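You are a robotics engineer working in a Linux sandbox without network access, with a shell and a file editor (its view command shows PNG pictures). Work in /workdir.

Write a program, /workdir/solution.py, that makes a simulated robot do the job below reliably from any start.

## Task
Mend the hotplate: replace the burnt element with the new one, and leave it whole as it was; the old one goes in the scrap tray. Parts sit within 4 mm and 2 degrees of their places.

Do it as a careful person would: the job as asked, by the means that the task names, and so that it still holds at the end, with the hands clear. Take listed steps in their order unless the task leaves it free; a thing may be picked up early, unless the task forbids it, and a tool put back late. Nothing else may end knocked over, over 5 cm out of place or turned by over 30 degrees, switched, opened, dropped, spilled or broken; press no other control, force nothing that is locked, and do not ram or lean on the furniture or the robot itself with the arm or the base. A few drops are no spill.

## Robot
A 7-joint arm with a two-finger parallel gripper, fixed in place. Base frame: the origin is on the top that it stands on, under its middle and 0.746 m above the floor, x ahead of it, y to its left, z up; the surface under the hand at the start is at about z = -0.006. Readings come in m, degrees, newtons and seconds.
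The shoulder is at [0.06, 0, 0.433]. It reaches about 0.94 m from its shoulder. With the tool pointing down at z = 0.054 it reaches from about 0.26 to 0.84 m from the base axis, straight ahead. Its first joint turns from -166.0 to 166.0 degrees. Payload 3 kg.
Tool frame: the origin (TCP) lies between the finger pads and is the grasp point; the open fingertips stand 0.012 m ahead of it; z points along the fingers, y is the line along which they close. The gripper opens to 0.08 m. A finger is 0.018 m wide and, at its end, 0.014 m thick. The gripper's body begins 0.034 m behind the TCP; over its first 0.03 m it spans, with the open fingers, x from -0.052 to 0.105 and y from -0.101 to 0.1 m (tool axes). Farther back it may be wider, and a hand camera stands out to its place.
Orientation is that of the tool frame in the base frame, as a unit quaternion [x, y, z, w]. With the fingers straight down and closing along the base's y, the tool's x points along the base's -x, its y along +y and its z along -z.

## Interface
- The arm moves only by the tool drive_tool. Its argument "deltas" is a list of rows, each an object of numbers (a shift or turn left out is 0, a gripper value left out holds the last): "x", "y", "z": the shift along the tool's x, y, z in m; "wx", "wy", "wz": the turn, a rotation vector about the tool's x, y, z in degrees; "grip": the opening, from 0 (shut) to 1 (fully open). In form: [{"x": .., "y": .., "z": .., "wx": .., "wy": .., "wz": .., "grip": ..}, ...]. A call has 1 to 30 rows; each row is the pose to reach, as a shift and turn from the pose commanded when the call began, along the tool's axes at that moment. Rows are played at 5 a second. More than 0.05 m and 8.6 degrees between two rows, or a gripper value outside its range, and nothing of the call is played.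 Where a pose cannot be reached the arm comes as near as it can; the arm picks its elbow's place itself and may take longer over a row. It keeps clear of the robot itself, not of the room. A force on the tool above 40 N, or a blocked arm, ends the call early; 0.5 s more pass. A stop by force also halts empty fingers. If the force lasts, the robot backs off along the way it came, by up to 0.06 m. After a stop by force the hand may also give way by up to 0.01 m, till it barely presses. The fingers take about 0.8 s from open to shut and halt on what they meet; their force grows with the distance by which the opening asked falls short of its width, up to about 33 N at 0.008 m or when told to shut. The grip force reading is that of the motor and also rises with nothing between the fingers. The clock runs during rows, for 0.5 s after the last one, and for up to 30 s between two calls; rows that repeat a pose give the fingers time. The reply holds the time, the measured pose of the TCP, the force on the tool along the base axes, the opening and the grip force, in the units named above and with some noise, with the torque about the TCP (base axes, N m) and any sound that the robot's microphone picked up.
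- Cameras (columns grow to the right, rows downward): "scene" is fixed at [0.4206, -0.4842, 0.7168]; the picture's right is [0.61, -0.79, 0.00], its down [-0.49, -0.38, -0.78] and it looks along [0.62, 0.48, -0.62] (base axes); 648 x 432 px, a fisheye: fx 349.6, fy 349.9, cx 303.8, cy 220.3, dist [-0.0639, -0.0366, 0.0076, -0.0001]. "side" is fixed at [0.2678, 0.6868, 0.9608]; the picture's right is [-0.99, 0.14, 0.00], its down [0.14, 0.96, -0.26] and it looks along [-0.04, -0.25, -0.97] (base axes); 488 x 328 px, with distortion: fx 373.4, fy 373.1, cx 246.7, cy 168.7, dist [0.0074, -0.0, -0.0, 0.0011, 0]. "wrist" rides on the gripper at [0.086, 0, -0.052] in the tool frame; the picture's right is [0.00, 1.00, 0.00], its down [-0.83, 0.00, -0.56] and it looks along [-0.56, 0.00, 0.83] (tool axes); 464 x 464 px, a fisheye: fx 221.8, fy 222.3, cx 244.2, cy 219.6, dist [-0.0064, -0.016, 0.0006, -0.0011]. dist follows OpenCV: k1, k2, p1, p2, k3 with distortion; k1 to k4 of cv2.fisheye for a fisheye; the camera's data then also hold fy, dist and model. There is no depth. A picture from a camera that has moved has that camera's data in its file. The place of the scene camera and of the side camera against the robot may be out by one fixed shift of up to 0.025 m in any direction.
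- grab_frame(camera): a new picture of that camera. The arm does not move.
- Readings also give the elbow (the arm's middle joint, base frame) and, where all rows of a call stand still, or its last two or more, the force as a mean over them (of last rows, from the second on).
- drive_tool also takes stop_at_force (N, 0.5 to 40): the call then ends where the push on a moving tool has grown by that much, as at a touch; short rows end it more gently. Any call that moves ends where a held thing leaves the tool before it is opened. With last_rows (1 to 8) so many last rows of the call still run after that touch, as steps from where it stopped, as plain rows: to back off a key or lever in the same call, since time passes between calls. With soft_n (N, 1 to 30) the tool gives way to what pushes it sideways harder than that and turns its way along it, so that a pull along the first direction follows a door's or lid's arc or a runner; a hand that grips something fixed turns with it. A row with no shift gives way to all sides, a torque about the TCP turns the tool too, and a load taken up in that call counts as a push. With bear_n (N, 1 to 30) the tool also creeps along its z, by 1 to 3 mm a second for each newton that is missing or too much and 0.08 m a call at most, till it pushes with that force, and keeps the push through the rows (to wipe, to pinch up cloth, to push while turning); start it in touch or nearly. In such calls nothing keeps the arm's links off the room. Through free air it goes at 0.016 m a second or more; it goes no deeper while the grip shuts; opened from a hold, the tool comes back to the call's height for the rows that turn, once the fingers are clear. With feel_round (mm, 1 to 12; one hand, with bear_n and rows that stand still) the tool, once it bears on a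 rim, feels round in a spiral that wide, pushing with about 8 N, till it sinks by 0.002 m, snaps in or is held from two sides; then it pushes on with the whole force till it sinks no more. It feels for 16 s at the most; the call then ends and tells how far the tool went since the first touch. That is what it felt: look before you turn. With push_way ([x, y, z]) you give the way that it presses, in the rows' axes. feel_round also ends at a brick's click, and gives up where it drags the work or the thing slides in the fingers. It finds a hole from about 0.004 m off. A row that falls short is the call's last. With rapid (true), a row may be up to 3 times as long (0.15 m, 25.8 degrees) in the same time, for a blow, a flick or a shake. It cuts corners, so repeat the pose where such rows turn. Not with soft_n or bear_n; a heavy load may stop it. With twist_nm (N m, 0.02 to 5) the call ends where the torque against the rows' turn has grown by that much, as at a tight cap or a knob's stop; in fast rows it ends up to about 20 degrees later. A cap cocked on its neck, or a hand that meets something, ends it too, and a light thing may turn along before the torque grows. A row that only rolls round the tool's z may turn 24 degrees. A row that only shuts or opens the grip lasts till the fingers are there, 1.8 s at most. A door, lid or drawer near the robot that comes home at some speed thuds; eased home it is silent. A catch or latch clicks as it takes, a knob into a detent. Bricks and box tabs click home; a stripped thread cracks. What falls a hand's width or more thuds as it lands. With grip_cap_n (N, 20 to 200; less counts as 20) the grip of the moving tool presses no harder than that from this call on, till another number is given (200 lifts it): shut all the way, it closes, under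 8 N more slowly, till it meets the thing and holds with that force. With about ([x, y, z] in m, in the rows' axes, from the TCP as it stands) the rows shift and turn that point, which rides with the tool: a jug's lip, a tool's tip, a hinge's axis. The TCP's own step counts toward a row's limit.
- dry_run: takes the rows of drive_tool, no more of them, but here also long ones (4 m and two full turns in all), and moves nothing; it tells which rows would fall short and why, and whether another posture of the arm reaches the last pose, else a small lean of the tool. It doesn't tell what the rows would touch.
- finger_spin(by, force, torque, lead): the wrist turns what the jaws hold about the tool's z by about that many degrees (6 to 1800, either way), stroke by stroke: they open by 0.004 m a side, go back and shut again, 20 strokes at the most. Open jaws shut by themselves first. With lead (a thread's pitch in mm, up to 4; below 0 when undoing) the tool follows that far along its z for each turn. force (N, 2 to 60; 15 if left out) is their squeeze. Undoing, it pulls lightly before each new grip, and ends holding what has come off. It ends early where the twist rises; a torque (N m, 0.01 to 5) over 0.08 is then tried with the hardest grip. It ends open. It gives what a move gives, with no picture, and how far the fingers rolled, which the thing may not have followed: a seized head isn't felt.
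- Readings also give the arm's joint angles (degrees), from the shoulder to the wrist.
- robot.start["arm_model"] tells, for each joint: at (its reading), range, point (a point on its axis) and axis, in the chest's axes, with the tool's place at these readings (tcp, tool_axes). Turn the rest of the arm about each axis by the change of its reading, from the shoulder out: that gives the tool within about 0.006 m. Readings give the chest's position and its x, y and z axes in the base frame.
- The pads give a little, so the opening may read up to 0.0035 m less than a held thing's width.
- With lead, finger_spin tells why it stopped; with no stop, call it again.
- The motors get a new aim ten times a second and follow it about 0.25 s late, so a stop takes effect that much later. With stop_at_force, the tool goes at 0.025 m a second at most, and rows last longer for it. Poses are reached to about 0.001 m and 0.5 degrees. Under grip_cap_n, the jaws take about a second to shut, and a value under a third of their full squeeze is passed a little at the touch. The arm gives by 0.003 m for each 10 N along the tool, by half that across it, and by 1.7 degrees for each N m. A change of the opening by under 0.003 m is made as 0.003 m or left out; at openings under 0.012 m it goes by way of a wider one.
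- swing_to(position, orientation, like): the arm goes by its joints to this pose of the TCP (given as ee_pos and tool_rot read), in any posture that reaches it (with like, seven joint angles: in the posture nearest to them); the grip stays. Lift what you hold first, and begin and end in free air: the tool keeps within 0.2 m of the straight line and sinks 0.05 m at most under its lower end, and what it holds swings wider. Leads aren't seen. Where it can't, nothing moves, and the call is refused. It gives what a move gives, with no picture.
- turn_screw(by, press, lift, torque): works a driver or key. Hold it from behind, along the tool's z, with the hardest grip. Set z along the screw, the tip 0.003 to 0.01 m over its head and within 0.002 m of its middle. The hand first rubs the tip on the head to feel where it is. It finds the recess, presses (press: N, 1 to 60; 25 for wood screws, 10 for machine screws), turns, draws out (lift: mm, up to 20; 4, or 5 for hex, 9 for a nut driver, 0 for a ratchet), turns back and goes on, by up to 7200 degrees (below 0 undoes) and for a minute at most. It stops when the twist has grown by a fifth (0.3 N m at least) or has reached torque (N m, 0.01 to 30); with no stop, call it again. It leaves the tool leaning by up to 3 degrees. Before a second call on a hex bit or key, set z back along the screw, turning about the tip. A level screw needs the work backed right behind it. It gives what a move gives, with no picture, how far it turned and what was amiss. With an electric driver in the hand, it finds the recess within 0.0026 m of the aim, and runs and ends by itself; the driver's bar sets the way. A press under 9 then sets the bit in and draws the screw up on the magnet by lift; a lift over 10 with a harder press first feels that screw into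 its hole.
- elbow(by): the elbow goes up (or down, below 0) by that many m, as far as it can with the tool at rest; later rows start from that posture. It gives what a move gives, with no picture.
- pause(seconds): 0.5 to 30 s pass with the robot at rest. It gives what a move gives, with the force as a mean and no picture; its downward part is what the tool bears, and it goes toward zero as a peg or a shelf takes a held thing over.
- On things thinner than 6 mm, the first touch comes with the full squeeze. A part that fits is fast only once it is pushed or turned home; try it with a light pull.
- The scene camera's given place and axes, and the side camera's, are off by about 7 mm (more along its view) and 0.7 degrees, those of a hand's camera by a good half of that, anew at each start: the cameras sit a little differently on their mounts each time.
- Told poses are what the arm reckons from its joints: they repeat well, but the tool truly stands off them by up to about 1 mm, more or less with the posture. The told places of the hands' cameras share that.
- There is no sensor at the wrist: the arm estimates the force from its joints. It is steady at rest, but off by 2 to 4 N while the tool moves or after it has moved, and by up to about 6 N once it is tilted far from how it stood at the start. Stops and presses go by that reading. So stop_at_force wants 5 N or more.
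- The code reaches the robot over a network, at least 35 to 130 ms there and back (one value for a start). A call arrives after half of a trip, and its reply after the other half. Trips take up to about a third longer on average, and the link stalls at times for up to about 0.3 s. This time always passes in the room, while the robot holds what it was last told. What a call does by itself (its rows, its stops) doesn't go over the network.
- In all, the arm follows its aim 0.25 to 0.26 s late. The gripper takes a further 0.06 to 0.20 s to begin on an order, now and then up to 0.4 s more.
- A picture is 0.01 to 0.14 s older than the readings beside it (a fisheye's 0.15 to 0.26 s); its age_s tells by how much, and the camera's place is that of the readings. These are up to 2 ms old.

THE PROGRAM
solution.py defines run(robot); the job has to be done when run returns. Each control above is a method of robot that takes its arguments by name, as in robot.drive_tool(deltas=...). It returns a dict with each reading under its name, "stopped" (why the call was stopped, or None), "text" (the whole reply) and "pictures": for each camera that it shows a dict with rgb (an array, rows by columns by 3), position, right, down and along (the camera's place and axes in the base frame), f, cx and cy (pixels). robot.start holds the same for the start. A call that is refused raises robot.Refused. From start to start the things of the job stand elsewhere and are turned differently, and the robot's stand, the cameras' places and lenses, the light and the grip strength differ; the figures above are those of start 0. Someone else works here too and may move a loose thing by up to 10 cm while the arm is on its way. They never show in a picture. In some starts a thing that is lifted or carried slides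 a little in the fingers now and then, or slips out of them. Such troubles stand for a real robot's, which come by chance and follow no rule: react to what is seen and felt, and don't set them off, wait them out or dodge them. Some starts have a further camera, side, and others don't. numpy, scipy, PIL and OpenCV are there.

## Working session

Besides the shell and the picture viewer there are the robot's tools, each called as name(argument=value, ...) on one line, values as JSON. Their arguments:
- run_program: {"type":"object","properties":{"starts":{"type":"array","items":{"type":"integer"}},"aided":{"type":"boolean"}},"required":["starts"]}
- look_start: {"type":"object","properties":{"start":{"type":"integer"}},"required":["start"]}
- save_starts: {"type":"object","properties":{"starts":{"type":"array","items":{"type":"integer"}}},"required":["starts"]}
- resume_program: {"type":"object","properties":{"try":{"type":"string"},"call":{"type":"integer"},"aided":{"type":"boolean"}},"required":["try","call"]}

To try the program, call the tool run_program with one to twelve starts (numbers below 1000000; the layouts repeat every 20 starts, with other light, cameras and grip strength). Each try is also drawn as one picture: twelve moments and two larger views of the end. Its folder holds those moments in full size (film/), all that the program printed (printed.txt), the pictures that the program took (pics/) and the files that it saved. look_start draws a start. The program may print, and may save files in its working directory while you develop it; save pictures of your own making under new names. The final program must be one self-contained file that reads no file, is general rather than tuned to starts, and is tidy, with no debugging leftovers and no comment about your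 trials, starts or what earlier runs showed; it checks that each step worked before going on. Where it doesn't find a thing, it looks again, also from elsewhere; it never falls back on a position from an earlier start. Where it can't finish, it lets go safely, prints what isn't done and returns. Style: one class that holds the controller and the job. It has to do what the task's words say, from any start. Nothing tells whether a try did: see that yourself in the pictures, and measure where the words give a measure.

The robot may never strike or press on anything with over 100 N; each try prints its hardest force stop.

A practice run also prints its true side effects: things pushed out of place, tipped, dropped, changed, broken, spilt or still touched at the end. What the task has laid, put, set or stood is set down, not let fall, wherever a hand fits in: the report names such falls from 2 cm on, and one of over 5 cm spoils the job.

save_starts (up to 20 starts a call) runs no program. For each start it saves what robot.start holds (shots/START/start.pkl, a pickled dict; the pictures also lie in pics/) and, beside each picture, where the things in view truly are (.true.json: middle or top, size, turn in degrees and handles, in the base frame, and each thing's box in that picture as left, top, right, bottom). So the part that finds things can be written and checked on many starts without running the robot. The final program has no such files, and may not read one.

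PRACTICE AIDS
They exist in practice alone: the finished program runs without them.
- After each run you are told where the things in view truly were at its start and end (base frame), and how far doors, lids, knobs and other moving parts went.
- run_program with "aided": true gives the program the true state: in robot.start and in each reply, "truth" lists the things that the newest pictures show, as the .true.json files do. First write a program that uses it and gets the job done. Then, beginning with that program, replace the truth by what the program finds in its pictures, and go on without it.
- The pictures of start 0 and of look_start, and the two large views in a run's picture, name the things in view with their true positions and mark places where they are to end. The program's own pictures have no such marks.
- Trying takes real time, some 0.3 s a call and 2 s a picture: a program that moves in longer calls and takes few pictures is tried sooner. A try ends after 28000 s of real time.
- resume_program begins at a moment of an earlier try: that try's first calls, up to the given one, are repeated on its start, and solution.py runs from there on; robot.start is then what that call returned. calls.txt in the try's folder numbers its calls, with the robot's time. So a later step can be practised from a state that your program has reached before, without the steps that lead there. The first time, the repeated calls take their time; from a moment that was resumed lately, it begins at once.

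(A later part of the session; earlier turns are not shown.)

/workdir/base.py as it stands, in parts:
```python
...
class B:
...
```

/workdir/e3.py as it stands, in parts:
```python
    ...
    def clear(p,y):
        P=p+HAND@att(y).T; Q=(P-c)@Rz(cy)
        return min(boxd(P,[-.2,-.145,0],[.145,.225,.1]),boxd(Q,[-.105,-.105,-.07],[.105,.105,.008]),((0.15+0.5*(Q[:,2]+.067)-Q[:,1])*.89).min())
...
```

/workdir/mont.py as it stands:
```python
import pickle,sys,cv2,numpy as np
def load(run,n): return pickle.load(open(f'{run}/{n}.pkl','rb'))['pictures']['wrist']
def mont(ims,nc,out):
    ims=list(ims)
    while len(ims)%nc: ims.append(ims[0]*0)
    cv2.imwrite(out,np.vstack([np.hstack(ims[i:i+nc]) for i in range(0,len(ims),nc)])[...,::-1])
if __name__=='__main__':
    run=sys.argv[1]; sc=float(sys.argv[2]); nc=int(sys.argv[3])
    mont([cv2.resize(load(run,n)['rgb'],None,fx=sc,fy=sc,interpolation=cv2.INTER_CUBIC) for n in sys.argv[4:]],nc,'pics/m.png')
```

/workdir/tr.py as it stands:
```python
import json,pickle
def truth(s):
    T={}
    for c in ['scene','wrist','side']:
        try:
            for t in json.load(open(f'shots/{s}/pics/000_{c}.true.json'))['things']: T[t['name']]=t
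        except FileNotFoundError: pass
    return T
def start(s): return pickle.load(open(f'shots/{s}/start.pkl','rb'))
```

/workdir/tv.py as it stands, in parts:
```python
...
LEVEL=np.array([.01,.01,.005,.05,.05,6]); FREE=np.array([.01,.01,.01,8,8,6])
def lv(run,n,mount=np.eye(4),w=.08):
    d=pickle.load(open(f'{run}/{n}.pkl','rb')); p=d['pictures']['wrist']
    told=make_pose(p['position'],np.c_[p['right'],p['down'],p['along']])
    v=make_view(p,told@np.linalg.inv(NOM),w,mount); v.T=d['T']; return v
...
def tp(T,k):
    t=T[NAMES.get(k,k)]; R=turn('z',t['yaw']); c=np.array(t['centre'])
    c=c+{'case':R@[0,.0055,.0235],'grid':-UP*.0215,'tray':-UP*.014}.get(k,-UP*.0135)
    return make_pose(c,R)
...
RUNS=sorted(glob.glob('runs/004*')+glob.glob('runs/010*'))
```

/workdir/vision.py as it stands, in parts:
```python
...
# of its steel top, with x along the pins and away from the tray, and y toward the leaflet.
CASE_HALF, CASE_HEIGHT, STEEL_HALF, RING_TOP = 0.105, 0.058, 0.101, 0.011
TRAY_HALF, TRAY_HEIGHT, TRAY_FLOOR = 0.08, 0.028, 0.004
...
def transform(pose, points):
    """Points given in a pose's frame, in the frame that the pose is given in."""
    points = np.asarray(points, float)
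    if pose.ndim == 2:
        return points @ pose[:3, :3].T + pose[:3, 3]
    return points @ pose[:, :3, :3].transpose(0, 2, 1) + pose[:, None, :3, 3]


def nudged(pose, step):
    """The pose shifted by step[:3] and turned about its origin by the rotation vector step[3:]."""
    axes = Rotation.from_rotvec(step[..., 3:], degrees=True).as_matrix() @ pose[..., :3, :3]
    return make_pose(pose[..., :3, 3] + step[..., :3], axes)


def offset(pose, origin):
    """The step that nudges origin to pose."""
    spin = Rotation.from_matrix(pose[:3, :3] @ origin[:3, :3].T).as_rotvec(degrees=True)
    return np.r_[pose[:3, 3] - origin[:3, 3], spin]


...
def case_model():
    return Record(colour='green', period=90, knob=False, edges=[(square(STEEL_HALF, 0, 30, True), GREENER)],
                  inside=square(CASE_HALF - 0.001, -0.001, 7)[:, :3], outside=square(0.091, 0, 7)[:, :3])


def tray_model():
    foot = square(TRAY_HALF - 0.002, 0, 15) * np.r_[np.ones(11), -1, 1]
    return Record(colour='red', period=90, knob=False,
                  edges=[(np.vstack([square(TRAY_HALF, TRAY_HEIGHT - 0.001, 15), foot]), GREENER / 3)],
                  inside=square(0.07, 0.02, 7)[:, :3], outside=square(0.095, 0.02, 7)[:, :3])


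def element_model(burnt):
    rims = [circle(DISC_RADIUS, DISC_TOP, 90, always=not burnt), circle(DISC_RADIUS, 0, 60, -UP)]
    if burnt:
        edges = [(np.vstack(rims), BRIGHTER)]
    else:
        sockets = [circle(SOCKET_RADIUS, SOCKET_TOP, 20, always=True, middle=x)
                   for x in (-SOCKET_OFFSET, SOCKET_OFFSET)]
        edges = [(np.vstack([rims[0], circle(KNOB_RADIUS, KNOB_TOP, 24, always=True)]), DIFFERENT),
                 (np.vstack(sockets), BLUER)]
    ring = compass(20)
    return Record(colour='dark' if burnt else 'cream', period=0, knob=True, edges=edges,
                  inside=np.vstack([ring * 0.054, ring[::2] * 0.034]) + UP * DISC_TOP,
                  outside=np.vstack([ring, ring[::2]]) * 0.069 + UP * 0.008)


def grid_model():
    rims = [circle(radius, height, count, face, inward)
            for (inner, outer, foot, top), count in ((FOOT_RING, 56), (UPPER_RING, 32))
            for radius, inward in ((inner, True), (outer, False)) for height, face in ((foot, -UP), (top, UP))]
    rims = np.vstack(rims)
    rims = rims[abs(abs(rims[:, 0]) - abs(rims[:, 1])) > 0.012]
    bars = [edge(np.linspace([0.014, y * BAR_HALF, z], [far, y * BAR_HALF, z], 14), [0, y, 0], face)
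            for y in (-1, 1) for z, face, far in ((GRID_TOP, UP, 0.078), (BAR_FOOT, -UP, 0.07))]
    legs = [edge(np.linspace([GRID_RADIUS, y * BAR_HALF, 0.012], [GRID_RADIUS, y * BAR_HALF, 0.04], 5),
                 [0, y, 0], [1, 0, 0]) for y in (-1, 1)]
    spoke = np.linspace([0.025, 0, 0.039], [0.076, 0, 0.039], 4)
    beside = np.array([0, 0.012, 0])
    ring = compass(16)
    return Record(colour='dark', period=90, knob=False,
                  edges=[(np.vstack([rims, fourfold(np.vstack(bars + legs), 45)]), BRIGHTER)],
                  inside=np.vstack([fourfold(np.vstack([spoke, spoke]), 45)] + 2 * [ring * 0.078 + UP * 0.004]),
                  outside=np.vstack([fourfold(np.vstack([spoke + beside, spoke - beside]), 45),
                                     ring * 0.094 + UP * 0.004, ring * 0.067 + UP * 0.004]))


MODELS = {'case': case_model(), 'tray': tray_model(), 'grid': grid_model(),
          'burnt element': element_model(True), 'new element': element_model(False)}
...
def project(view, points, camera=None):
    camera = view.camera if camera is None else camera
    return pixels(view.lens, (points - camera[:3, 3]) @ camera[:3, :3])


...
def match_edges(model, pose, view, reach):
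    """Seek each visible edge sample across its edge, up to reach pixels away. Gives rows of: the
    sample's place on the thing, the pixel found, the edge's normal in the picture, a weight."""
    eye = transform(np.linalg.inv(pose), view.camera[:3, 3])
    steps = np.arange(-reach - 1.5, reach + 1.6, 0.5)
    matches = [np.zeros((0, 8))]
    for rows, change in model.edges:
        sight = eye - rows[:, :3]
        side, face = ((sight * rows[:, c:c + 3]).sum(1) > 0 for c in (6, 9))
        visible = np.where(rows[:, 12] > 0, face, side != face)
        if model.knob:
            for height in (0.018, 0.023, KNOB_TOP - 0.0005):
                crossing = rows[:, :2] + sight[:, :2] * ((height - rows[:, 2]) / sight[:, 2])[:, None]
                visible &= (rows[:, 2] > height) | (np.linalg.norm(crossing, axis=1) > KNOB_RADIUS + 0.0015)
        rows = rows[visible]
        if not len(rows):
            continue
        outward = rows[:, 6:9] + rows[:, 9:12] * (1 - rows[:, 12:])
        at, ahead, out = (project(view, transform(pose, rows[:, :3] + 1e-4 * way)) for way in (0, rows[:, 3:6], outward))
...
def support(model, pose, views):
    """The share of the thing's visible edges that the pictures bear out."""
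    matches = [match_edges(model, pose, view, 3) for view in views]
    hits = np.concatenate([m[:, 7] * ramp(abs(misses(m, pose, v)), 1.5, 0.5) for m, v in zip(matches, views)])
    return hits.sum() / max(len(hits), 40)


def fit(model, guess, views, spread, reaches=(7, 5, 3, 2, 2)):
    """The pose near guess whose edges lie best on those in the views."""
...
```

```bash
cd /workdir && python mont.py runs/010_start22 1 4 c0 c1 c2 g0 g2 g4 b0 b2 w0 n0 n1 n4 && cat runs/010_start22/log.txt | head -50
```

```text
cal t 7.5 pos [0.3555, 0.3317, 0.1795] err [-0.   0.1  0.1] [ 0.12 -0.11  0.16] F [-0.4, 0.9, 0.6] T [-0.14, -0.05, 0.03] w 0.08 0.1 [61.6, 13.4, -11.8, 147.7, 8.4, 19.2, 41.2]
cal t 10.0 pos [0.4049, 0.3663, 0.1743] err [-0.4 -0.  -0.5] [ 0.04 -0.02  0.09] F [0.3, 1.1, -0.1] T [-0.24, 0.04, 0.06] w 0.08 0.1 [51.5, 33.9, -3.5, 108.6, -2.6, 71.1, -6.4]
resync [ 0.0005 -0.0002 -0.0006]
cal t 12.6 pos [0.3959, 0.2847, 0.2119] err [0. 0. 0.] [ 0.02 -0.16  0.13] F [-2.7, 0.7, 0.4] T [-0.16, -0.24, 0.03] w 0.08 0.1 [37.1, 7.1, 3.0, 149.1, -1.2, 23.7, -64.7]
resync [-0.0001  0.0005  0.0005]
cal t 15.6 pos [0.4084, 0.3329, 0.1799] err [0. 0. 0.] [-0.12  0.11  0.27] F [-0.1, -1.0, -1.0] T [0.2, -0.07, -0.03] w 0.08 0.1 [30.2, 17.6, 12.1, 140.4, -9.4, 22.9, -130.7]
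resync [-0.0001 -0.0004 -0.0007]
shut t 23.1 pos [0.3814, 0.3318, 0.1086] err [-0.6 -0.2  0.6] [ 0.08 -0.08 -0.06] F [-0.8, 0.7, 1.3] T [0.0, -0.41, -0.09] w 0.0288 37.2 [49.1, 27.3, -2.2, 141.5, 5.3, 11.1, -53.1]
resync [-0.0005 -0.0003  0.0006]
up t 24.5 pos [0.3815, 0.3317, 0.1366] err [0. 0. 0.] [0.16 0.01 0.11] F [0.4, -0.7, -6.0] T [0.06, 0.04, -0.09] w 0.0288 36.8 [49.5, 22.3, -2.8, 143.0, 4.5, 14.7, -52.5]
    pan grid [0.381, 0.332, 0.115] 5.0 0 [0.094, 0.137] hand [0.3815 0.3317 0.1366] 95.0
resync [-0.0002  0.0003 -0.0008]
resync [0.0004 0.0005 0.0006]
over t 28.3 pos [0.4354, 0.0711, 0.0546] err [0. 0. 0.] [ 0.25 -0.07  0.11] F [-1.6, 1.2, -3.4] T [-0.11, -0.17, -0.01] w 0.0288 36.8 [10.7, 33.5, 1.1, 151.2, 5.7, -4.8, -89.1]
    pan grid [0.435, 0.071, 0.034] 5.0 0 [0.012, 0.055] hand [0.4354 0.0711 0.0546] 95.0
STOP stopped in row 9: the force on the tool changed by as much as was asked; the commanded pose now lies on the row's line, as far along as the tool got
set t 31.0 pos [0.4354, 0.071, 0.0415] err [0. 0. 0.] [0. 0. 0.] F [0.3, 1.1, -4.5] T [-0.07, -0.01, 0.08] w 0.0288 37.1 [10.5, 36.3, 1.2, 149.9, 5.4, -6.3, -89.0]
    pan grid [0.435, 0.071, 0.02] 5.0 0 [-0.001, 0.042] hand [0.435  0.0706 0.106 ] 95.0
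resync [ 0.0007  0.0008 -0.0004]
resync [-0.0002 -0.0006 -0.0009]
shut t 46.7 pos [0.3822, 0.3314, 0.0915] err [ 0.2 -0.6  0. ] [-0.51  0.27 -0.31] F [-0.3, 1.4, 2.3] T [-0.3, -0.36, -0.05] w 0.025 37.3 [25.9, 32.0, 13.8, 138.2, -34.4, 13.3, -158.3]
HEARD pop
resync [-0.0002 -0.0007  0.0003]
up t 48.6 pos [0.3818, 0.3313, 0.1213] err [0. 0. 0.] [-0.51  0.27 -0.2 ] F [0.0, 0.0, -3.3] T [0.07, 0.02, -0.06] w 0.025 37.2 [21.9, 27.1, 18.6, 140.3, -31.3, 16.6, -161.0]
    burnt element [0.382, 0.332, 0.109] 5.0 0 [0.096, 0.123] hand [0.3818 0.3313 0.1213] 230.0
resync [-0.0007  0.0003  0.0002]
resync [ 0.0012 -0.0003 -0.    ]
over t 52.0 pos [0.1502, 0.2987, 0.071] err [0. 0. 0.] [-0.41  0.06  0.16] F [-0.9, 0.4, -1.6] T [-0.17, -0.16, 0.1] w 0.025 37.4 [81.3, 30.4, -17.7, 159.4, -47.3, -12.0, -117.6]
    burnt element [0.15, 0.299, 0.059] 6.0 0 [0.045, 0.073] hand [0.1502 0.2987 0.071 ] 230.0
STOP stopped in row 14: the force on the tool changed by as much as was asked; the commanded pose now lies on the row's line, as far along as the tool got
set t 55.5 pos [0.1485, 0.2993, 0.0375] err [0. 0. 0.] [0. 0. 0.] F [-0.3, -0.3, -1.2] T [0.02, -0.09, 0.02] w 0.025 36.7 [85.9, 39.3, -19.9, 156.0, -43.8, -18.1, -117.6]
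    burnt element [0.149, 0.3, 0.025] 6.0 0 [0.012, 0.039] hand [0.149 0.299 0.146] 230.0
resync [ 0.0009 -0.001  -0.0002]
    new element [0.647, 0.306, 0.021] -87.0 0 [0.008, 0.035] hand [0.3829 0.331  0.2158] 230.0
resync [-0.0008  0.      0.0005]
resync [-0.0002 -0.0005 -0.0006]
n t 69.7 pos [0.6468, 0.3055, 0.0654] err [0. 0. 0.] [ 0.02 -0.26 -0.07] F [-0.8, 0.2, 0.5] T [-0.05, -0.09, 0.13] w 0.08 0.0 [35.8, 53.6, -8.6, 95.2, 13.1, 31.9, -43.3]
    new element [0.647, 0.306, 0.021] -87.0 0 [0.008, 0.035] hand [0.6468 0.3055 0.0654] 63.0
clear 0.05072396549790274 35.467206746410966 109.12398601088202
shut t 74.2 pos [0.6471, 0.3061, 0.0337] err [0.1 0.1 0.2] [ 0.02 -0.26 -0.17] F [-0.7, 1.8, 1.0] T [-0.09, -0.07, 0.04] w 0.025 36.9 [35.7, 58.2, -8.4, 92.3, 14.2, 30.3, -43.9]
    new element [0.647, 0.306, 0.021] -87.0 0 [0.008, 0.035] hand [0.647  0.306  0.0335] 63.0
up t 76.0 pos [0.6469, 0.3061, 0.1207] err [-0.1  0.1 -0.3] [ 0.04  0.16 -0.07] F [-0.9, 0.5, -2.8] T [-0.01, -0.07, -0.04] w 0.025 37.2 [37.8, 46.8, -11.0, 98.3, 14.0, 36.4, -44.0]
    new element [0.647, 0.306, 0.108] -87.0 0 [0.094, 0.122] hand [0.647 0.306 0.121] 63.0
resync [0.0003 0.0007 0.0002]
over t 80.2 pos [0.3823, 0.3327, 0.1092] err [0. 0. 0.] [ 0.11 -0.02 -0.29] F [0.8, 0.7, -2.1] T [-0.13, -0.02, -0.02] w 0.025 37.6 [38.3, 27.5, 5.3, 141.1, -11.9, 11.7, -99.9]
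    new element [0.382, 0.333, 0.097] 5.0 0 [0.083, 0.111] hand [0.3823 0.3327 0.1092] 155.0
STOP stopped in row 13: the force on the tool changed by as much as was asked; the commanded pose now lies on the row's line, as far along as the tool got
ins t 83.7 pos [0.3825, 0.3318, 0.093] err [0. 0. 0.] [0. 0. 0.] F [-0.1, -0.4, -2.4] T [0.12, 0.03, -0.01] w 0.025 36.3 [38.9, 30.3, 4.4, 140.2, -12.7, 9.8, -99.3]
    new element [0.382, 0.332, 0.081] 5.0 0 [0.067, 0.094] hand [0.3825 0.3318 0.093 ] 155.0
push t 85.3 pos [0.3827, 0.332, 0.093] err [0.2 0.2 1.5] [0. 0. 0.] F [-0.3, -1.0, 2.4] T [0.09, 0.06, 0.0] w 0.025 37.4 [38.9, 30.3, 4.5, 140.1, -12.8, 9.8, -99.3]
```

View /workdir/pics/m.png

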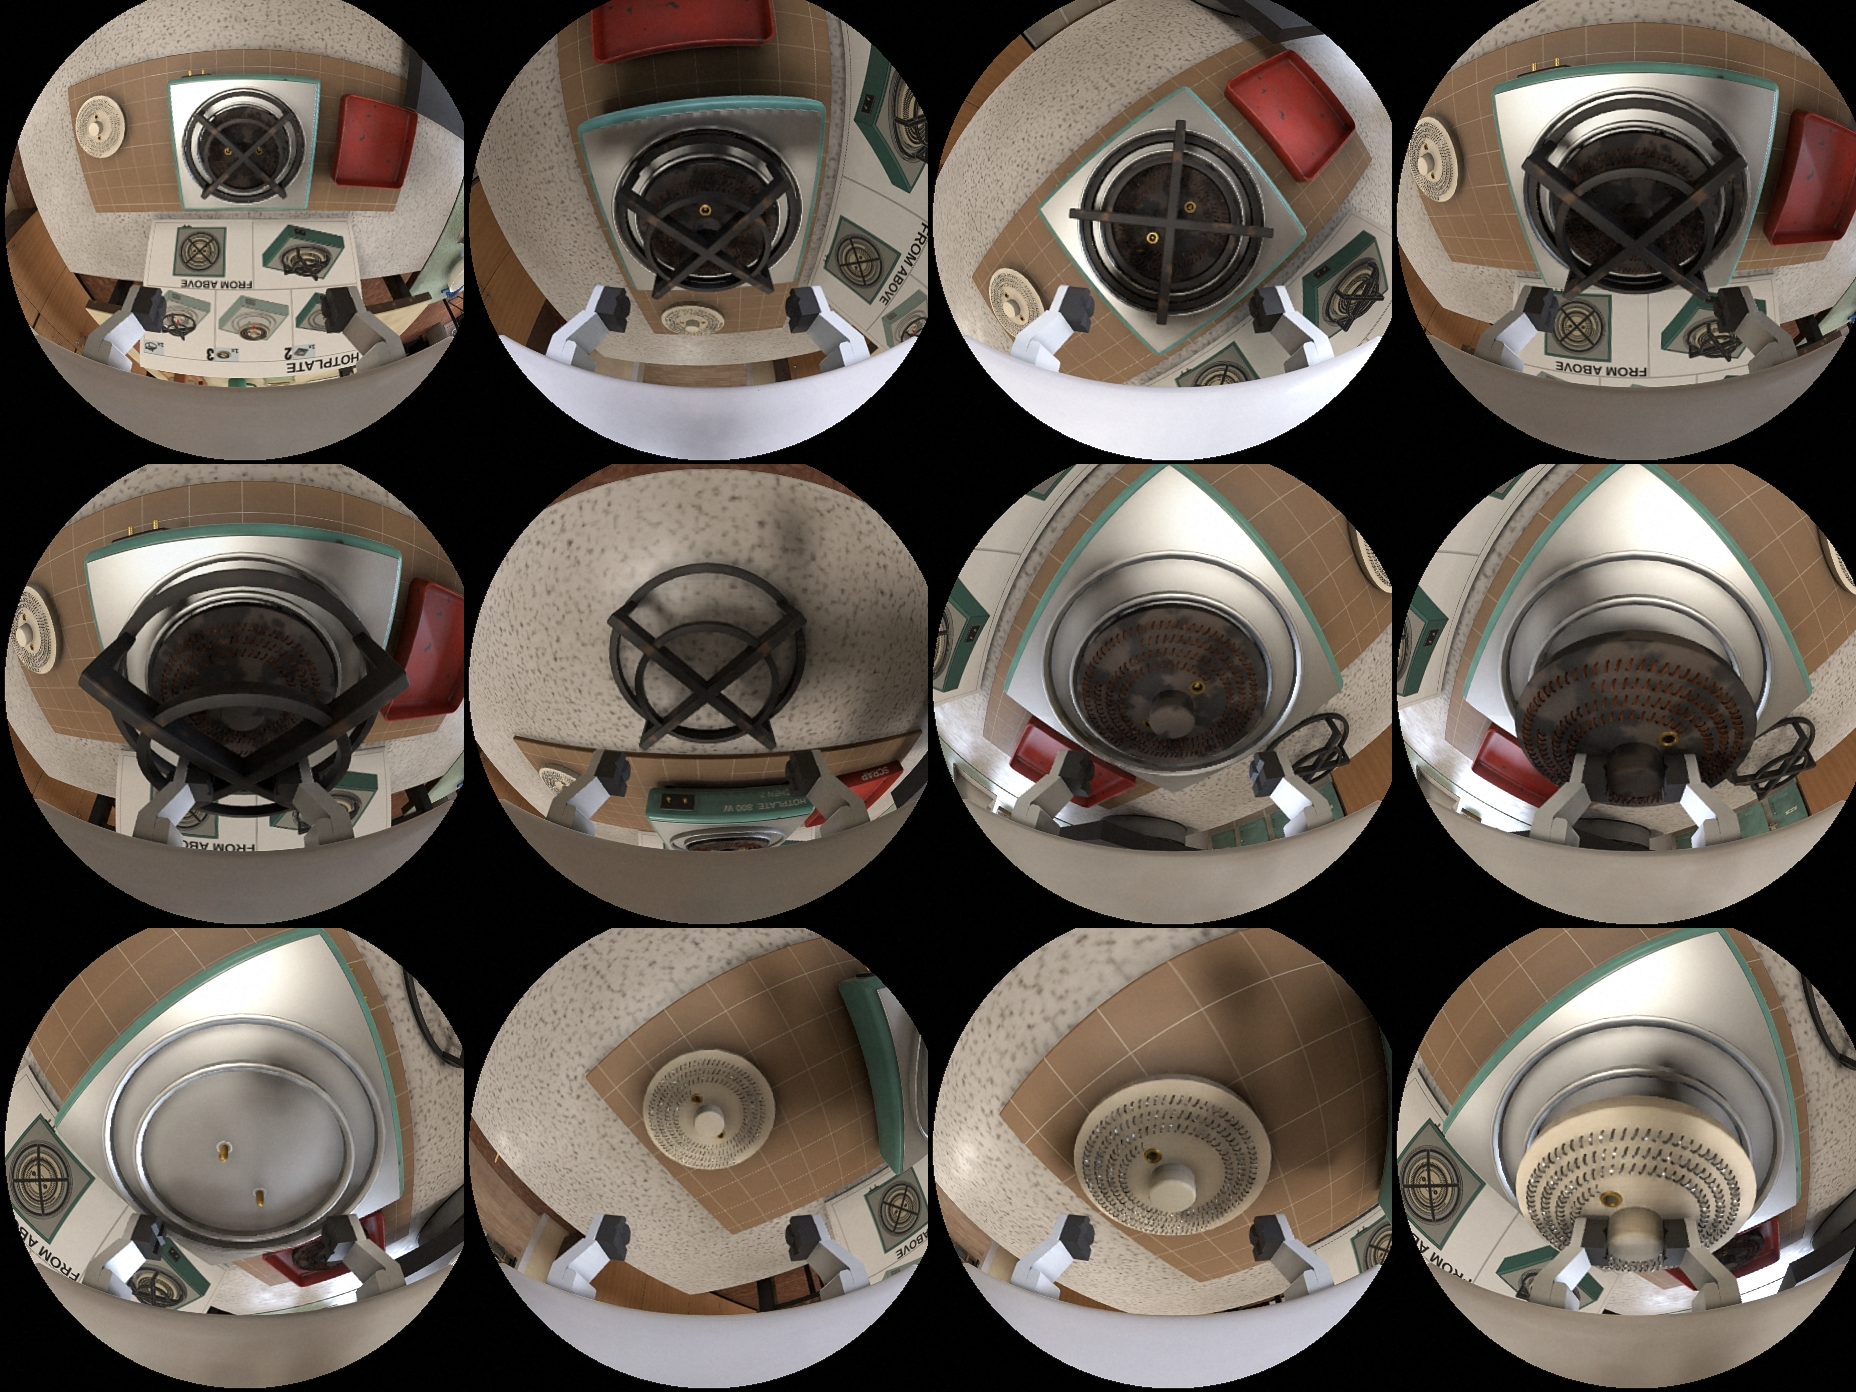

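```bash
cd /workdir && cat > ba.py <<'E'
from tv import *
from scipy.optimize import least_squares
import itertools,sys
def rays(p,px):
    K=np.array([[p['f'],0,p['cx']],[0,p['fy'],p['cy']],[0,0,1]])
    u=(px-[p['cx'],p['cy']])/[p['f'],p['fy']]; r=np.linalg.norm(u,axis=1)+1e-9; k=p['dist']
    t=np.linspace(0,1.35,2000); t2=t*t; th=np.interp(r,t*(1+t2*(k[0]+t2*(k[1]+t2*(k[2]+t2*k[3])))),t)
    return np.c_[u/r[:,None]*np.sin(th)[:,None],np.cos(th)]
sift=cv2.SIFT_create(1500,contrastThreshold=0.015,enable_precise_upscale=True)
def ba(run,names):
    vs=[lv(run,n) for n in names if os.path.exists(f'{run}/{n}.pkl')]
    F=[]
    for v in vs:
        k,d=sift.detectAndCompute(cv2.cvtColor(v.lens['rgb'],cv2.COLOR_RGB2GRAY),cv2.erode(v.clear.astype(np.uint8),np.ones((9,9))))
        F.append((rays(v.lens,np.array([x.pt for x in k])),d))
    P=[]
    def err(x,i,j,a,b):
        m=nudged(np.eye(4),x); A,B=vs[i].told@m,vs[j].told@m
        a=a@A[:3,:3].T; b=b@B[:3,:3].T; t=B[:3,3]-A[:3,3]; t/=np.linalg.norm(t)
        na,nb=np.cross(t,a),np.cross(t,b)
        return (na*b).sum(1)/np.sqrt((na*na).sum(1)+(nb*nb).sum(1))*222
    for i,j in itertools.combinations(range(len(vs)),2):
        if np.linalg.norm(vs[i].told[:3,3]-vs[j].told[:3,3])<.04: continue
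        m=[a for a,b in cv2.BFMatcher().knnMatch(F[i][1],F[j][1],k=2) if a.distance<.7*b.distance]
        if len(m)<8: continue
        a=F[i][0][[x.queryIdx for x in m]]; b=F[j][0][[x.trainIdx for x in m]]
        ok=abs(err(np.zeros(6),i,j,a,b))<12
        P.append((i,j,a[ok][:120],b[ok][:120]))
    x=np.zeros(6); f=lambda x:np.concatenate([err(x,*p) for p in P])
    for s in (3,1,.4): r=least_squares(f,x,loss='cauchy',f_scale=s,x_scale=[.001]*3+[.1]*3); x=r.x
    return x,len(r.fun),np.median(abs(r.fun))
if __name__=='__main__':
    M={}
    for run in RUNS:
        x,n,e=ba(run,'c0 c1 c2 c3 c4 g0 g4 t0 b0 t1 o w0 n0 n1 n6 p0 p3'.split()); M[run]=nudged(np.eye(4),x)
        t=time.time(); y,n2,e2=ba(run,'c0 c1 c2 c3 c4'.split())
        print(run[5:],x*[1e3,1e3,1e3,1,1,1],n,round(e,2),'|',(y-x)*[1e3,1e3,1e3,1,1,1],n2,round(e2,2),round(time.time()-t,1),flush=True)
    pickle.dump(M,open('ba.pkl','wb'))
E
python ba.py
```

```text
004_start0 [ 3.54  1.2   6.33  0.08 -0.12 -0.04] 1756 0.27 | [ 0.61  0.82  0.59  0.13 -0.07  0.04] 287 0.17 0.5
004_start1 [ 2.25 -1.52  1.87  0.15  0.04 -0.09] 1967 0.27 | [-0.06  0.11 -2.54 -0.04  0.02  0.16] 377 0.2 0.5
004_start10 [ 1.02  0.96 -0.29 -0.29 -0.21 -0.34] 1395 0.4 | [-0.89  1.12  1.37  0.14  0.04  0.32] 346 0.26 0.5
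004_start13 [ 4.22 -2.69 -1.55 -0.04 -0.22 -0.17] 1316 0.29 | [-0.18  1.68  0.14  0.26 -0.08  0.24] 245 0.19 0.5
004_start14 [ 2.23  4.34  1.6  -0.18  0.45 -0.16] 1934 0.23 | [ 0.19 -0.31  0.4  -0.07 -0.05  0.06] 539 0.18 0.5
004_start15 [ 1.53 -0.43 -1.13  0.02  0.2  -0.18] 2381 0.19 | [ 0.86  1.23  0.78  0.16 -0.08 -0.3 ] 383 0.14 0.5
004_start2 [ 2.32  1.14 -0.5   0.03 -0.29  0.01] 1699 0.28 | [ 1.51  0.04  1.8   0.08 -0.17 -0.04] 513 0.16 0.4
004_start3 [ 0.71  2.35  0.22 -0.76  0.13 -0.5 ] 1852 0.28 | [-0.02  0.74  0.56  0.1   0.04  0.06] 274 0.26 0.5
004_start7 [-0.97  1.81  4.72 -0.29 -0.04 -0.05] 1524 0.26 | [-0.87  1.33 -0.32  0.23  0.14 -0.13] 310 0.22 0.5
004_start9 [ 1.38  3.57 -2.87 -0.49  0.64 -0.03] 3261 0.18 | [-0.32  0.1   0.5   0.04  0.04  0.01] 767 0.15 0.5
010_start14 [ 2.55  3.84  2.83 -0.27  0.37 -0.13] 696 0.19 | [-0.12  0.   -0.02  0.    0.02 -0.01] 586 0.17 0.5
010_start22 [ 1.53 -1.    0.46 -0.19 -0.13  0.01] 1585 0.22 | [ 0.09 -0.24  0.19 -0.04 -0.01  0.02] 579 0.15 0.5
010_start24 [ 0.73  2.38  6.62 -0.02  0.06 -0.03] 1621 0.27 | [ 0.88  0.57 -0.29  0.09 -0.16  0.05] 268 0.19 0.5
010_start25 [-0.81 -2.56 -0.22 -0.35  0.33 -0.05] 2039 0.23 | [ 0.27  1.38  0.3   0.25 -0.04  0.11] 281 0.21 0.7
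010_start26 [3.25 1.25 2.36 0.08 0.02 0.12] 1293 0.31 | [ 1.27  0.97  0.34  0.07 -0.15 -0.15] 245 0.26 0.7
010_start27 [-5.37  4.98 -5.37 -0.03  0.03 -0.2 ] 1252 0.42 | [-0.81  0.57 -0.21  0.14  0.12 -0.02] 258 0.32 0.7
010_start28 [ 1.57 -1.58 -8.89  0.2  -0.24 -0.08] 1153 0.35 | [ 0.43  0.52  1.7   0.13 -0.09  0.07] 289 0.24 0.5
010_start30 [-0.28  0.23  2.64 -0.05 -0.12 -0.25] 2210 0.35 | [ 2.14  1.32  1.74  0.17 -0.21 -0.79] 353 0.29 0.5
010_start31 [ 4.21  6.88  2.26 -0.24 -0.1   0.36] 1234 0.24 | [ 0.93  0.9  -0.33  0.06 -0.14  0.02] 352 0.16 0.5
010_start36 [-0.68  1.45 -0.28 -0.76  0.18 -0.15] 1770 0.23 | [ 0.48  1.27  1.12  0.25 -0.08  0.02] 233 0.19 0.7
010_start37 [-3.15  4.34  2.52 -0.42  0.41  0.37] 1928 0.28 | [ 1.5   2.02  1.46  0.34 -0.18  0.04] 380 0.21 0.7
010_start39 [ 2.61  4.68  3.7  -0.37  0.7  -0.16] 1196 0.21 | [ 0.25  0.57  0.24  0.11 -0.01 -0.01] 289 0.17 0.7
```

```bash
cd /workdir && cat >> tv.py <<'E'
BA=pickle.load(open('ba.pkl','rb')) if os.path.exists('ba.pkl') else {}
def has(r,n): return os.path.exists(f'{r}/{n}.pkl')
def bv(r,n,w=.08): return lv(r,n,BA[r],w)
MM=np.array([1e3,1e3,1e3,1,1,1])
E
cat > t3.py <<'E'
from tv import *; from mont import mont
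ims=[]
for r in ['runs/010_start22','runs/010_start27','runs/004_start9']:
    for n in ['c2','w0']:
        v=bv(r,n); t=tp(v.T,'case')
        a=np.arange(-.125,.125,.0004); P=np.stack(np.broadcast_arrays(a[None],-a[:,None],0),-1)
        im=cv2.remap(v.lens['rgb'],project(v,transform(t,P)).astype(np.float32),None,cv2.INTER_CUBIC)
        for h in (.1,.105):
            for s in (-1,1):
                i=int(round((s*h+.125)/.0004)); im[i,::12]=255,0,0; im[::12,i]=255,0,0
        ims.append(im)
mont(ims[::2]+ims[1::2],3,'pics/m.png')
E
python t3.py; python - <<'E'
import sys; sys.path.insert(0,'/workdir')
import os; os.chdir('/workdir')
from tr import *
for s in range(20):
    p=start(s)['pictures']['wrist']; print(s,p['model'],p['rgb'].shape,round(p['f']),p['cx'],p['cy'],p['dist'],list(start(s)['pictures']))
E
```

```text
0 fisheye (464, 464, 3) 222 244.2 219.6 [-0.0064 -0.016   0.0006 -0.0011] ['scene', 'wrist', 'side']
1 fisheye (464, 464, 3) 222 244.2 219.6 [-0.0064 -0.016   0.0006 -0.0011] ['scene', 'wrist', 'side']
2 fisheye (464, 464, 3) 222 244.2 219.6 [-0.0064 -0.016   0.0006 -0.0011] ['scene', 'wrist', 'side']
3 fisheye (464, 464, 3) 222 244.2 219.6 [-0.0064 -0.016   0.0006 -0.0011] ['scene', 'wrist', 'side']
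4 fisheye (464, 464, 3) 222 244.2 219.6 [-0.0064 -0.016   0.0006 -0.0011] ['scene', 'wrist', 'side']
5 fisheye (464, 464, 3) 222 244.2 219.6 [-0.0064 -0.016   0.0006 -0.0011] ['scene', 'wrist', 'side']
6 fisheye (464, 464, 3) 222 244.2 219.6 [-0.0064 -0.016   0.0006 -0.0011] ['scene', 'wrist', 'side']
7 fisheye (464, 464, 3) 222 244.2 219.6 [-0.0064 -0.016   0.0006 -0.0011] ['scene', 'wrist', 'side']
8 fisheye (464, 464, 3) 222 244.2 219.6 [-0.0064 -0.016   0.0006 -0.0011] ['scene', 'wrist', 'side']
9 fisheye (464, 464, 3) 222 244.2 219.6 [-0.0064 -0.016   0.0006 -0.0011] ['scene', 'wrist', 'side']
10 fisheye (464, 464, 3) 222 244.2 219.6 [-0.0064 -0.016   0.0006 -0.0011] ['scene', 'wrist', 'side']
11 fisheye (464, 464, 3) 222 244.2 219.6 [-0.0064 -0.016   0.0006 -0.0011] ['scene', 'wrist', 'side']
12 fisheye (464, 464, 3) 222 244.2 219.6 [-0.0064 -0.016   0.0006 -0.0011] ['scene', 'wrist', 'side']
13 fisheye (464, 464, 3) 222 244.2 219.6 [-0.0064 -0.016   0.0006 -0.0011] ['scene', 'wrist', 'side']
14 fisheye (464, 464, 3) 222 244.2 219.6 [-0.0064 -0.016   0.0006 -0.0011] ['scene', 'wrist', 'side']
15 fisheye (464, 464, 3) 222 244.2 219.6 [-0.0064 -0.016   0.0006 -0.0011] ['scene', 'wrist', 'side']
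16 fisheye (464, 464, 3) 222 244.2 219.6 [-0.0064 -0.016   0.0006 -0.0011] ['scene', 'wrist', 'side']
17 fisheye (464, 464, 3) 222 244.2 219.6 [-0.0064 -0.016   0.0006 -0.0011] ['scene', 'wrist', 'side']
18 fisheye (464, 464, 3) 222 244.2 219.6 [-0.0064 -0.016   0.0006 -0.0011] ['scene', 'wrist', 'side']
19 fisheye (464, 464, 3) 222 244.2 219.6 [-0.0064 -0.016   0.0006 -0.0011] ['scene', 'wrist', 'side']
```

View /workdir/pics/m.png

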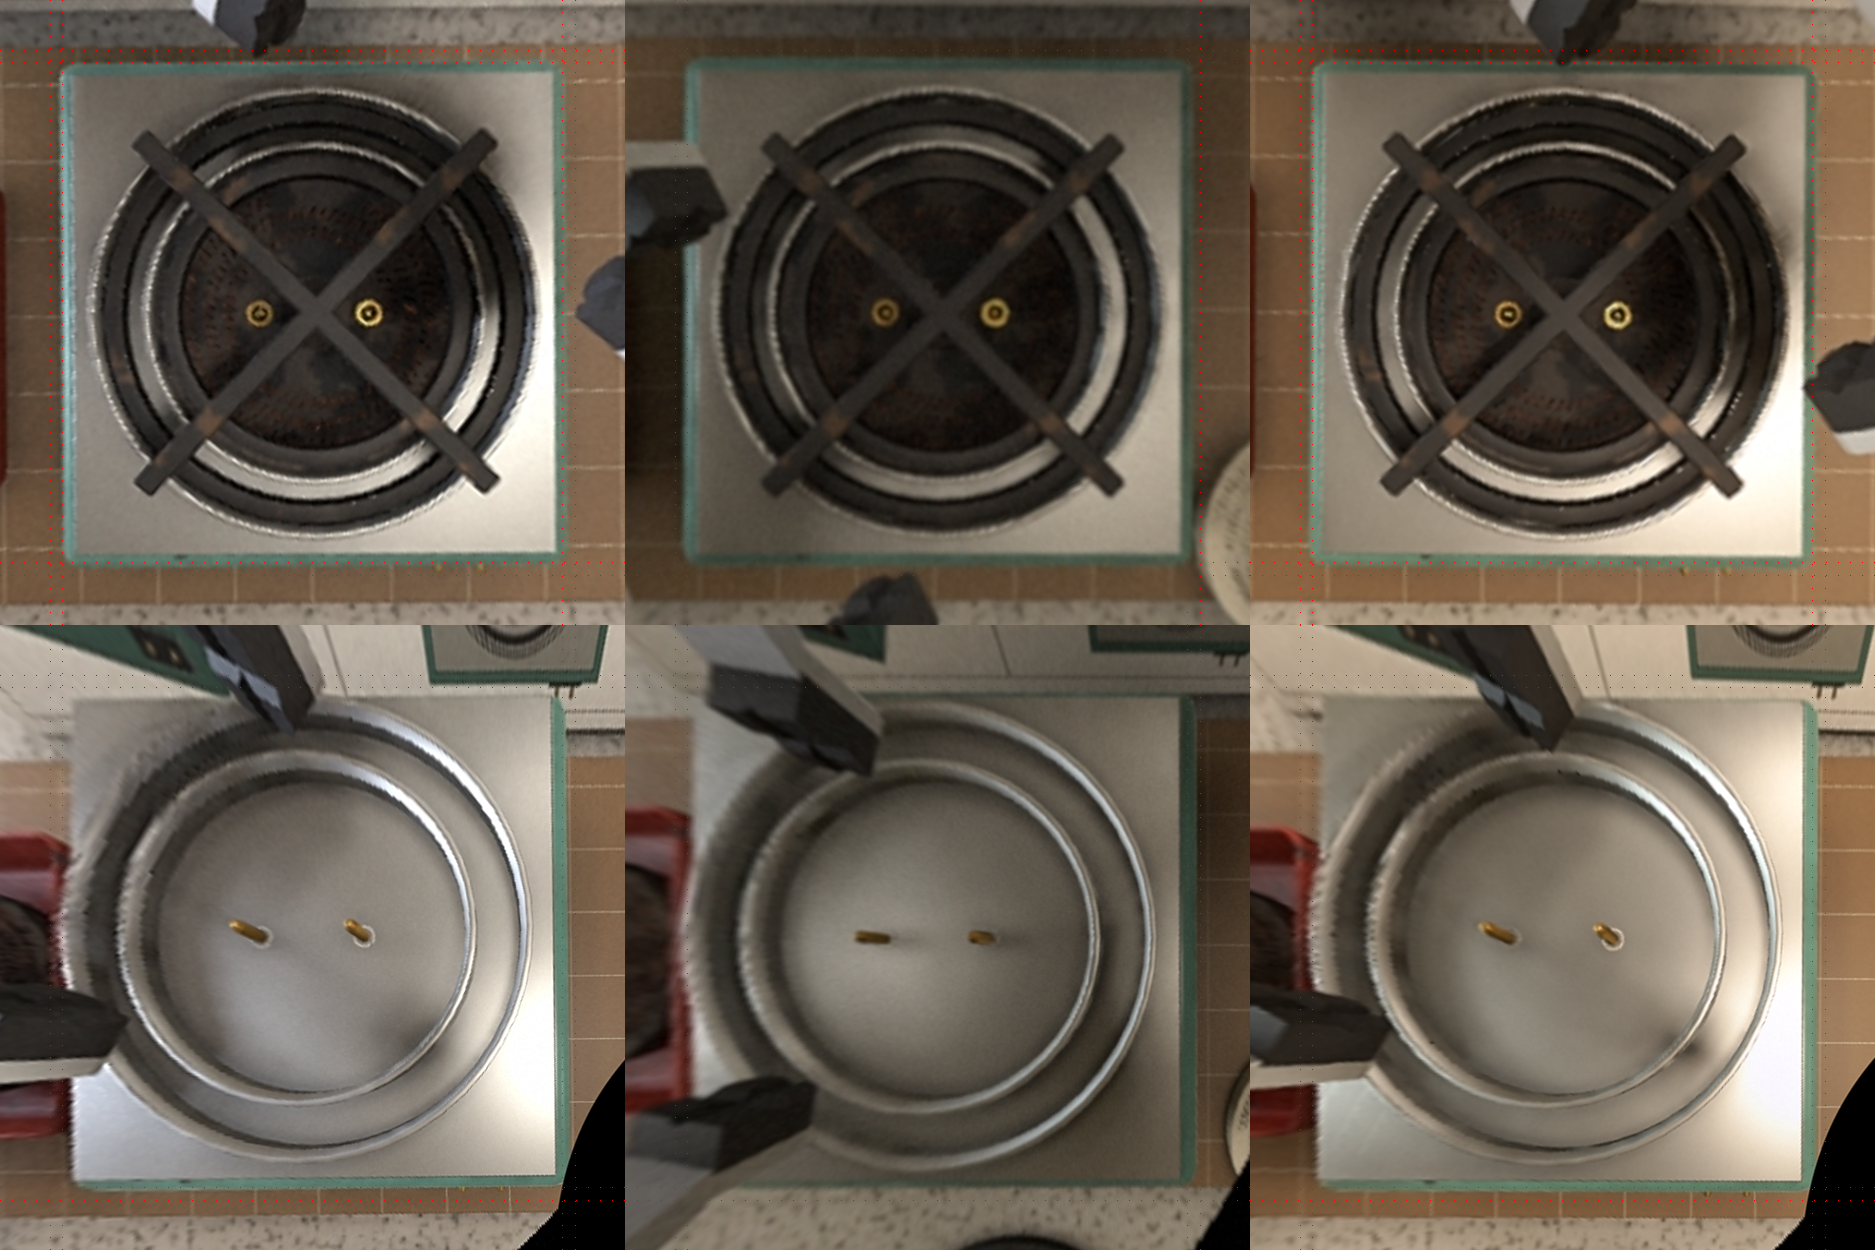

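```bash
cd /workdir && sed -i 's/= 0.105, 0.058, 0.101, 0.011/= 0.1, 0.058, 0.096, 0.011/; s/square(CASE_HALF - 0.001, -0.001, 7)/square(CASE_HALF - 0.0015, -0.001, 7)/; s/square(0.091, 0, 7)/square(0.088, 0, 7)/' vision.py && python - <<'E'
s=open('/workdir/vision.py').read()
s=s.replace("""        side, face = ((sight * rows[:, c:c + 3]).sum(1) > 0 for c in (6, 9))
        visible = np.where(rows[:, 12] > 0, face, side != face)
""","""        side, face = ((sight * rows[:, c:c + 3]).sum(1) for c in (6, 9))
        visible = np.where(rows[:, 12] > 0, face > np.maximum(0, -side * model.grazing), side * face < 0)
""")
s=s.replace("Record(colour='green', period=90,","Record(colour='green', grazing=0.9, period=90,").replace("Record(colour='red',","Record(colour='red', grazing=0,").replace("else 'cream',","else 'cream', grazing=0,").replace("Record(colour='dark',","Record(colour='dark', grazing=0,")
open('/workdir/vision.py','w').write(s)
E
cat > t1.py <<'E'
from tv import *
m=MODELS['case']; A=[]
for r in RUNS:
    names=[n for n in 'c0 c1 c2 c3 c4 g0 b0 o w0 n4 n6 p2'.split() if has(r,n)]
    vs=[bv(r,n) for n in names]; t=tp(vs[4].T,'case')
    c=fit(m,t,vs[:6],LEVEL)
    S=np.array([.01,.01,.0005,.05,.05,6])
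    e=np.array([offset(fit(m,c,[v],S),c) for v in vs])*MM
    z=np.array([offset(fit(m,c,[v],LEVEL),c)[2] for v in vs])*1e3
    A.append(offset(c,t)*MM)
    print(r[5:],A[-1][[0,1,2,5]],'xy',np.hypot(e[:,0],e[:,1]).round(1),'yaw',abs(e[:,5]).max().round(2),'z',z.round(1),'sup',min(support(m,fit(m,c,[v],S),[v]) for v in vs).round(2))
print(np.mean(A,0),np.std(A,0))
E
python t1.py
```

```text
004_start0 [ 0.04 -0.81  0.77 -0.32] xy [0.5 2.  1.4 1.4 3.1 0.  0.4 0.6 0.6 0.5 0.6 0.8] yaw 0.35 z [ 0.7  0.2  0.8 -1.  -0.6 -0.1 -0.4  0.1  0.1  0.1 -0.  -0. ] sup 0.69
004_start1 [-0.21 -0.77  0.82 -0.24] xy [0.2 1.9 0.3 0.4 1.  0.2 0.5 1.1 0.5 1.  0.5 0.7] yaw 0.25 z [ 0.7 -0.8  0.5 -1.  -0.5  0.1 -0.4 -1.5 -0.5 -1.  -0.7 -0.2] sup 0.7
004_start10 [ 0.19 -1.23 -0.8   0.35] xy [1.2 3.3 1.6 0.9 0.6 0.6 5.7 7.  0.4 2.  3.1 1.4] yaw 0.48 z [-0.1  0.5  2.4  0.5  0.5  0.7  0.4  2.9  0.   0.1  0.3 -0.9] sup 0.08
004_start13 [ 0.41 -1.29 -1.64  0.36] xy [0.7 2.9 1.2 1.  1.  0.1 1.3 1.6 1.4 1.7 1.3 0.3] yaw 0.33 z [-0.7 -0.3  1.4  0.5  0.5  0.1  0.1 -0.1 -0.1 -0.1  0.2 -0.2] sup 0.67
004_start14 [-0.16 -0.71  0.39 -0.61] xy [1.6 1.1 0.7 1.5 1.6 1.  0.5 1.3 0.9 1.  1.2 0.6] yaw 0.26 z [ 0.2 -0.3  1.   0.4  0.  -0.1 -0.3  0.3  0.1  0.1  0.1 -0.4] sup 0.65
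004_start15 [-0.53 -0.71  0.11  0.19] xy [1.2 1.8 0.3 1.  1.2 0.6 0.5 1.2 0.5 0.9 0.7 0.7] yaw 0.21 z [ 0.4 -0.2  0.8 -0.2  0.3 -0.3 -0.4 -0.1 -1.1 -0.1 -0.6 -0.1] sup 0.66
004_start2 [ 0.1  -0.25  1.23  0.36] xy [1.2 0.6 0.6 0.7 1.  0.3 1.  4.2 1.7 1.8 1.9 0.2] yaw 0.25 z [ 0.7  0.6  0.4  0.8 -0.3 -0.5 -0.  -1.   0.   0.   0.  -0.9] sup 0.75
004_start3 [-0.48 -1.06  0.09 -0.02] xy [0.6 1.4 0.6 1.1 2.3 0.3 1.  0.6 1.3 0.7 0.9 0.7] yaw 0.3 z [ 0.6  0.4  0.4 -0.9 -1.1 -0.3 -0.5 -0.2  0.2  0.1  0.1 -0.5] sup 0.79
004_start7 [-0.23 -1.44  0.09 -0.06] xy [0.3 1.9 0.4 0.6 0.9 0.1 2.  6.3 3.9 2.1 1.6 3.5] yaw 1.1 z [ 0.1 -0.3  0.6  0.1 -0.1  0.   0.2  1.   0.6  0.2  0.3 -0.3] sup 0.03
004_start9 [-0.16 -0.88  0.21 -0.36] xy [1.7 1.2 0.6 1.3 1.4 0.1 0.8 1.9 0.9 0.7 1.3 0.5] yaw 0.22 z [ 2.1 -0.4  1.  -0.4  0.   0.  -0.2  0.4  0.1  0.  -0.6 -0.4] sup 0.44
010_start14 [ 0.37 -0.62 -0.22 -0.67] xy [1.2 1.2 0.1 1.3 0.8 0.1] yaw 0.23 z [-0.  -0.7  0.4 -0.1 -0.3  0.2] sup 0.83
010_start22 [ 0.57 -0.49  0.32  0.39] xy [1.4 1.5 0.1 0.9 1.1 0.5 1.2 1.7 0.4 0.4 0.5 0.3] yaw 0.25 z [ 0.1 -0.1  0.5 -0.1 -0.3 -0.4  0.1 -0.2 -0.  -0.  -0.  -0.9] sup 0.69
010_start24 [-0.76 -0.26 -0.58  0.06] xy [0.6 1.7 0.5 1.1 1.3 0.5 0.3 1.3 0.6 1.1 0.5 0.6] yaw 0.34 z [ 0.6  0.1  0.5 -1.4 -1.1 -0.6 -0.4 -0.3 -0.1 -0.2 -0.  -0.5] sup 0.68
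010_start25 [-2.74 -0.22 -0.52 -0.24] xy [0.8 2.9 0.6 0.8 2.8 0.3 1.  0.7 0.9 1.6 1.9 0.9] yaw 0.27 z [ 1.  -0.3  1.3 -0.9 -0.4 -0.2 -0.3 -0.2  0.1  0.2  0.2  0. ] sup 0.71
010_start26 [-0.83 -0.07  0.49  0.14] xy [1.  1.7 0.6 2.2 2.8 0.8 0.5 1.4 0.8 1.7 1.7 0.6] yaw 0.65 z [ 0.7 -0.2  0.4 -1.3 -1.6 -0.2 -0.5 -0.1  0.1  0.2  0.2 -0.6] sup 0.67
010_start27 [-0.15 -1.66  0.56  0.01] xy [1.1 3.1 1.2 0.8 1.3 0.3 2.2 1.6 2.9 3.  2.8 0.3] yaw 0.24 z [-0.3  0.1  1.1  0.4 -0.   0.1  0.2  0.  -0.3 -0.3  0.1 -0.2] sup 0.72
010_start28 [-0.69 -1.53 -1.19 -0.36] xy [0.9 2.2 1.6 1.  2.7 0.2 1.3 0.2 2.1 2.  2. ] yaw 0.45 z [ 0.9 -0.   1.8 -0.2 -0.2  0.3  0.   0.2 -0.5 -0.5  0.1] sup 0.65
010_start30 [-0.63 -0.   -0.05  0.52] xy [1.4 1.3 0.4 1.7 2.2 0.3 0.7 1.  1.2 1.6 0.9 0.1] yaw 0.5 z [ 1.2 -0.   0.6 -0.4 -0.5 -0.4 -0.2 -0.4 -0.9 -0.2 -0.7 -0.4] sup 0.7
010_start31 [-0.26  0.26  0.16 -0.19] xy [0.5 1.  0.6 1.7 2.1 0.3 0.4 0.7 0.4] yaw 0.3 z [ 0.7  0.1  0.3 -1.5 -0.9 -0.2 -0.8 -0.3 -1. ] sup 0.81
010_start36 [-1.15 -1.4   0.44 -0.18] xy [0.6 2.2 0.8 1.5 3.  0.1 0.2 0.7 0.9 1.  1.3 0.4] yaw 0.4 z [ 0.8 -0.   0.8 -0.7 -0.6 -0.2 -0.4 -0.2  0.1  0.1  0.1 -0.5] sup 0.67
010_start37 [-2.03 -1.72  0.67 -0.01] xy [0.9 2.8 1.3 0.7 3.1 0.1 4.8 3.4 4.2 4.1 4.5 3.8] yaw 0.4 z [ 1.  -0.1  0.8 -1.  -1.1  0.2 -0.2  0.1  0.7  0.7 -0.4 -0.1] sup 0.7
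010_start39 [-0.44 -1.42  1.04  0.13] xy [1.  2.1 0.7 1.4 2.4 0.3 0.4 1.1 2. ] yaw 0.37 z [ 1.3 -0.1  0.8 -0.9 -0.6 -0.4 -0.5 -0.1  0. ] sup 0.69
[-0.44 -0.83  0.11  0.02 -0.01 -0.03] [0.75 0.57 0.69 0.02 0.02 0.32]
```

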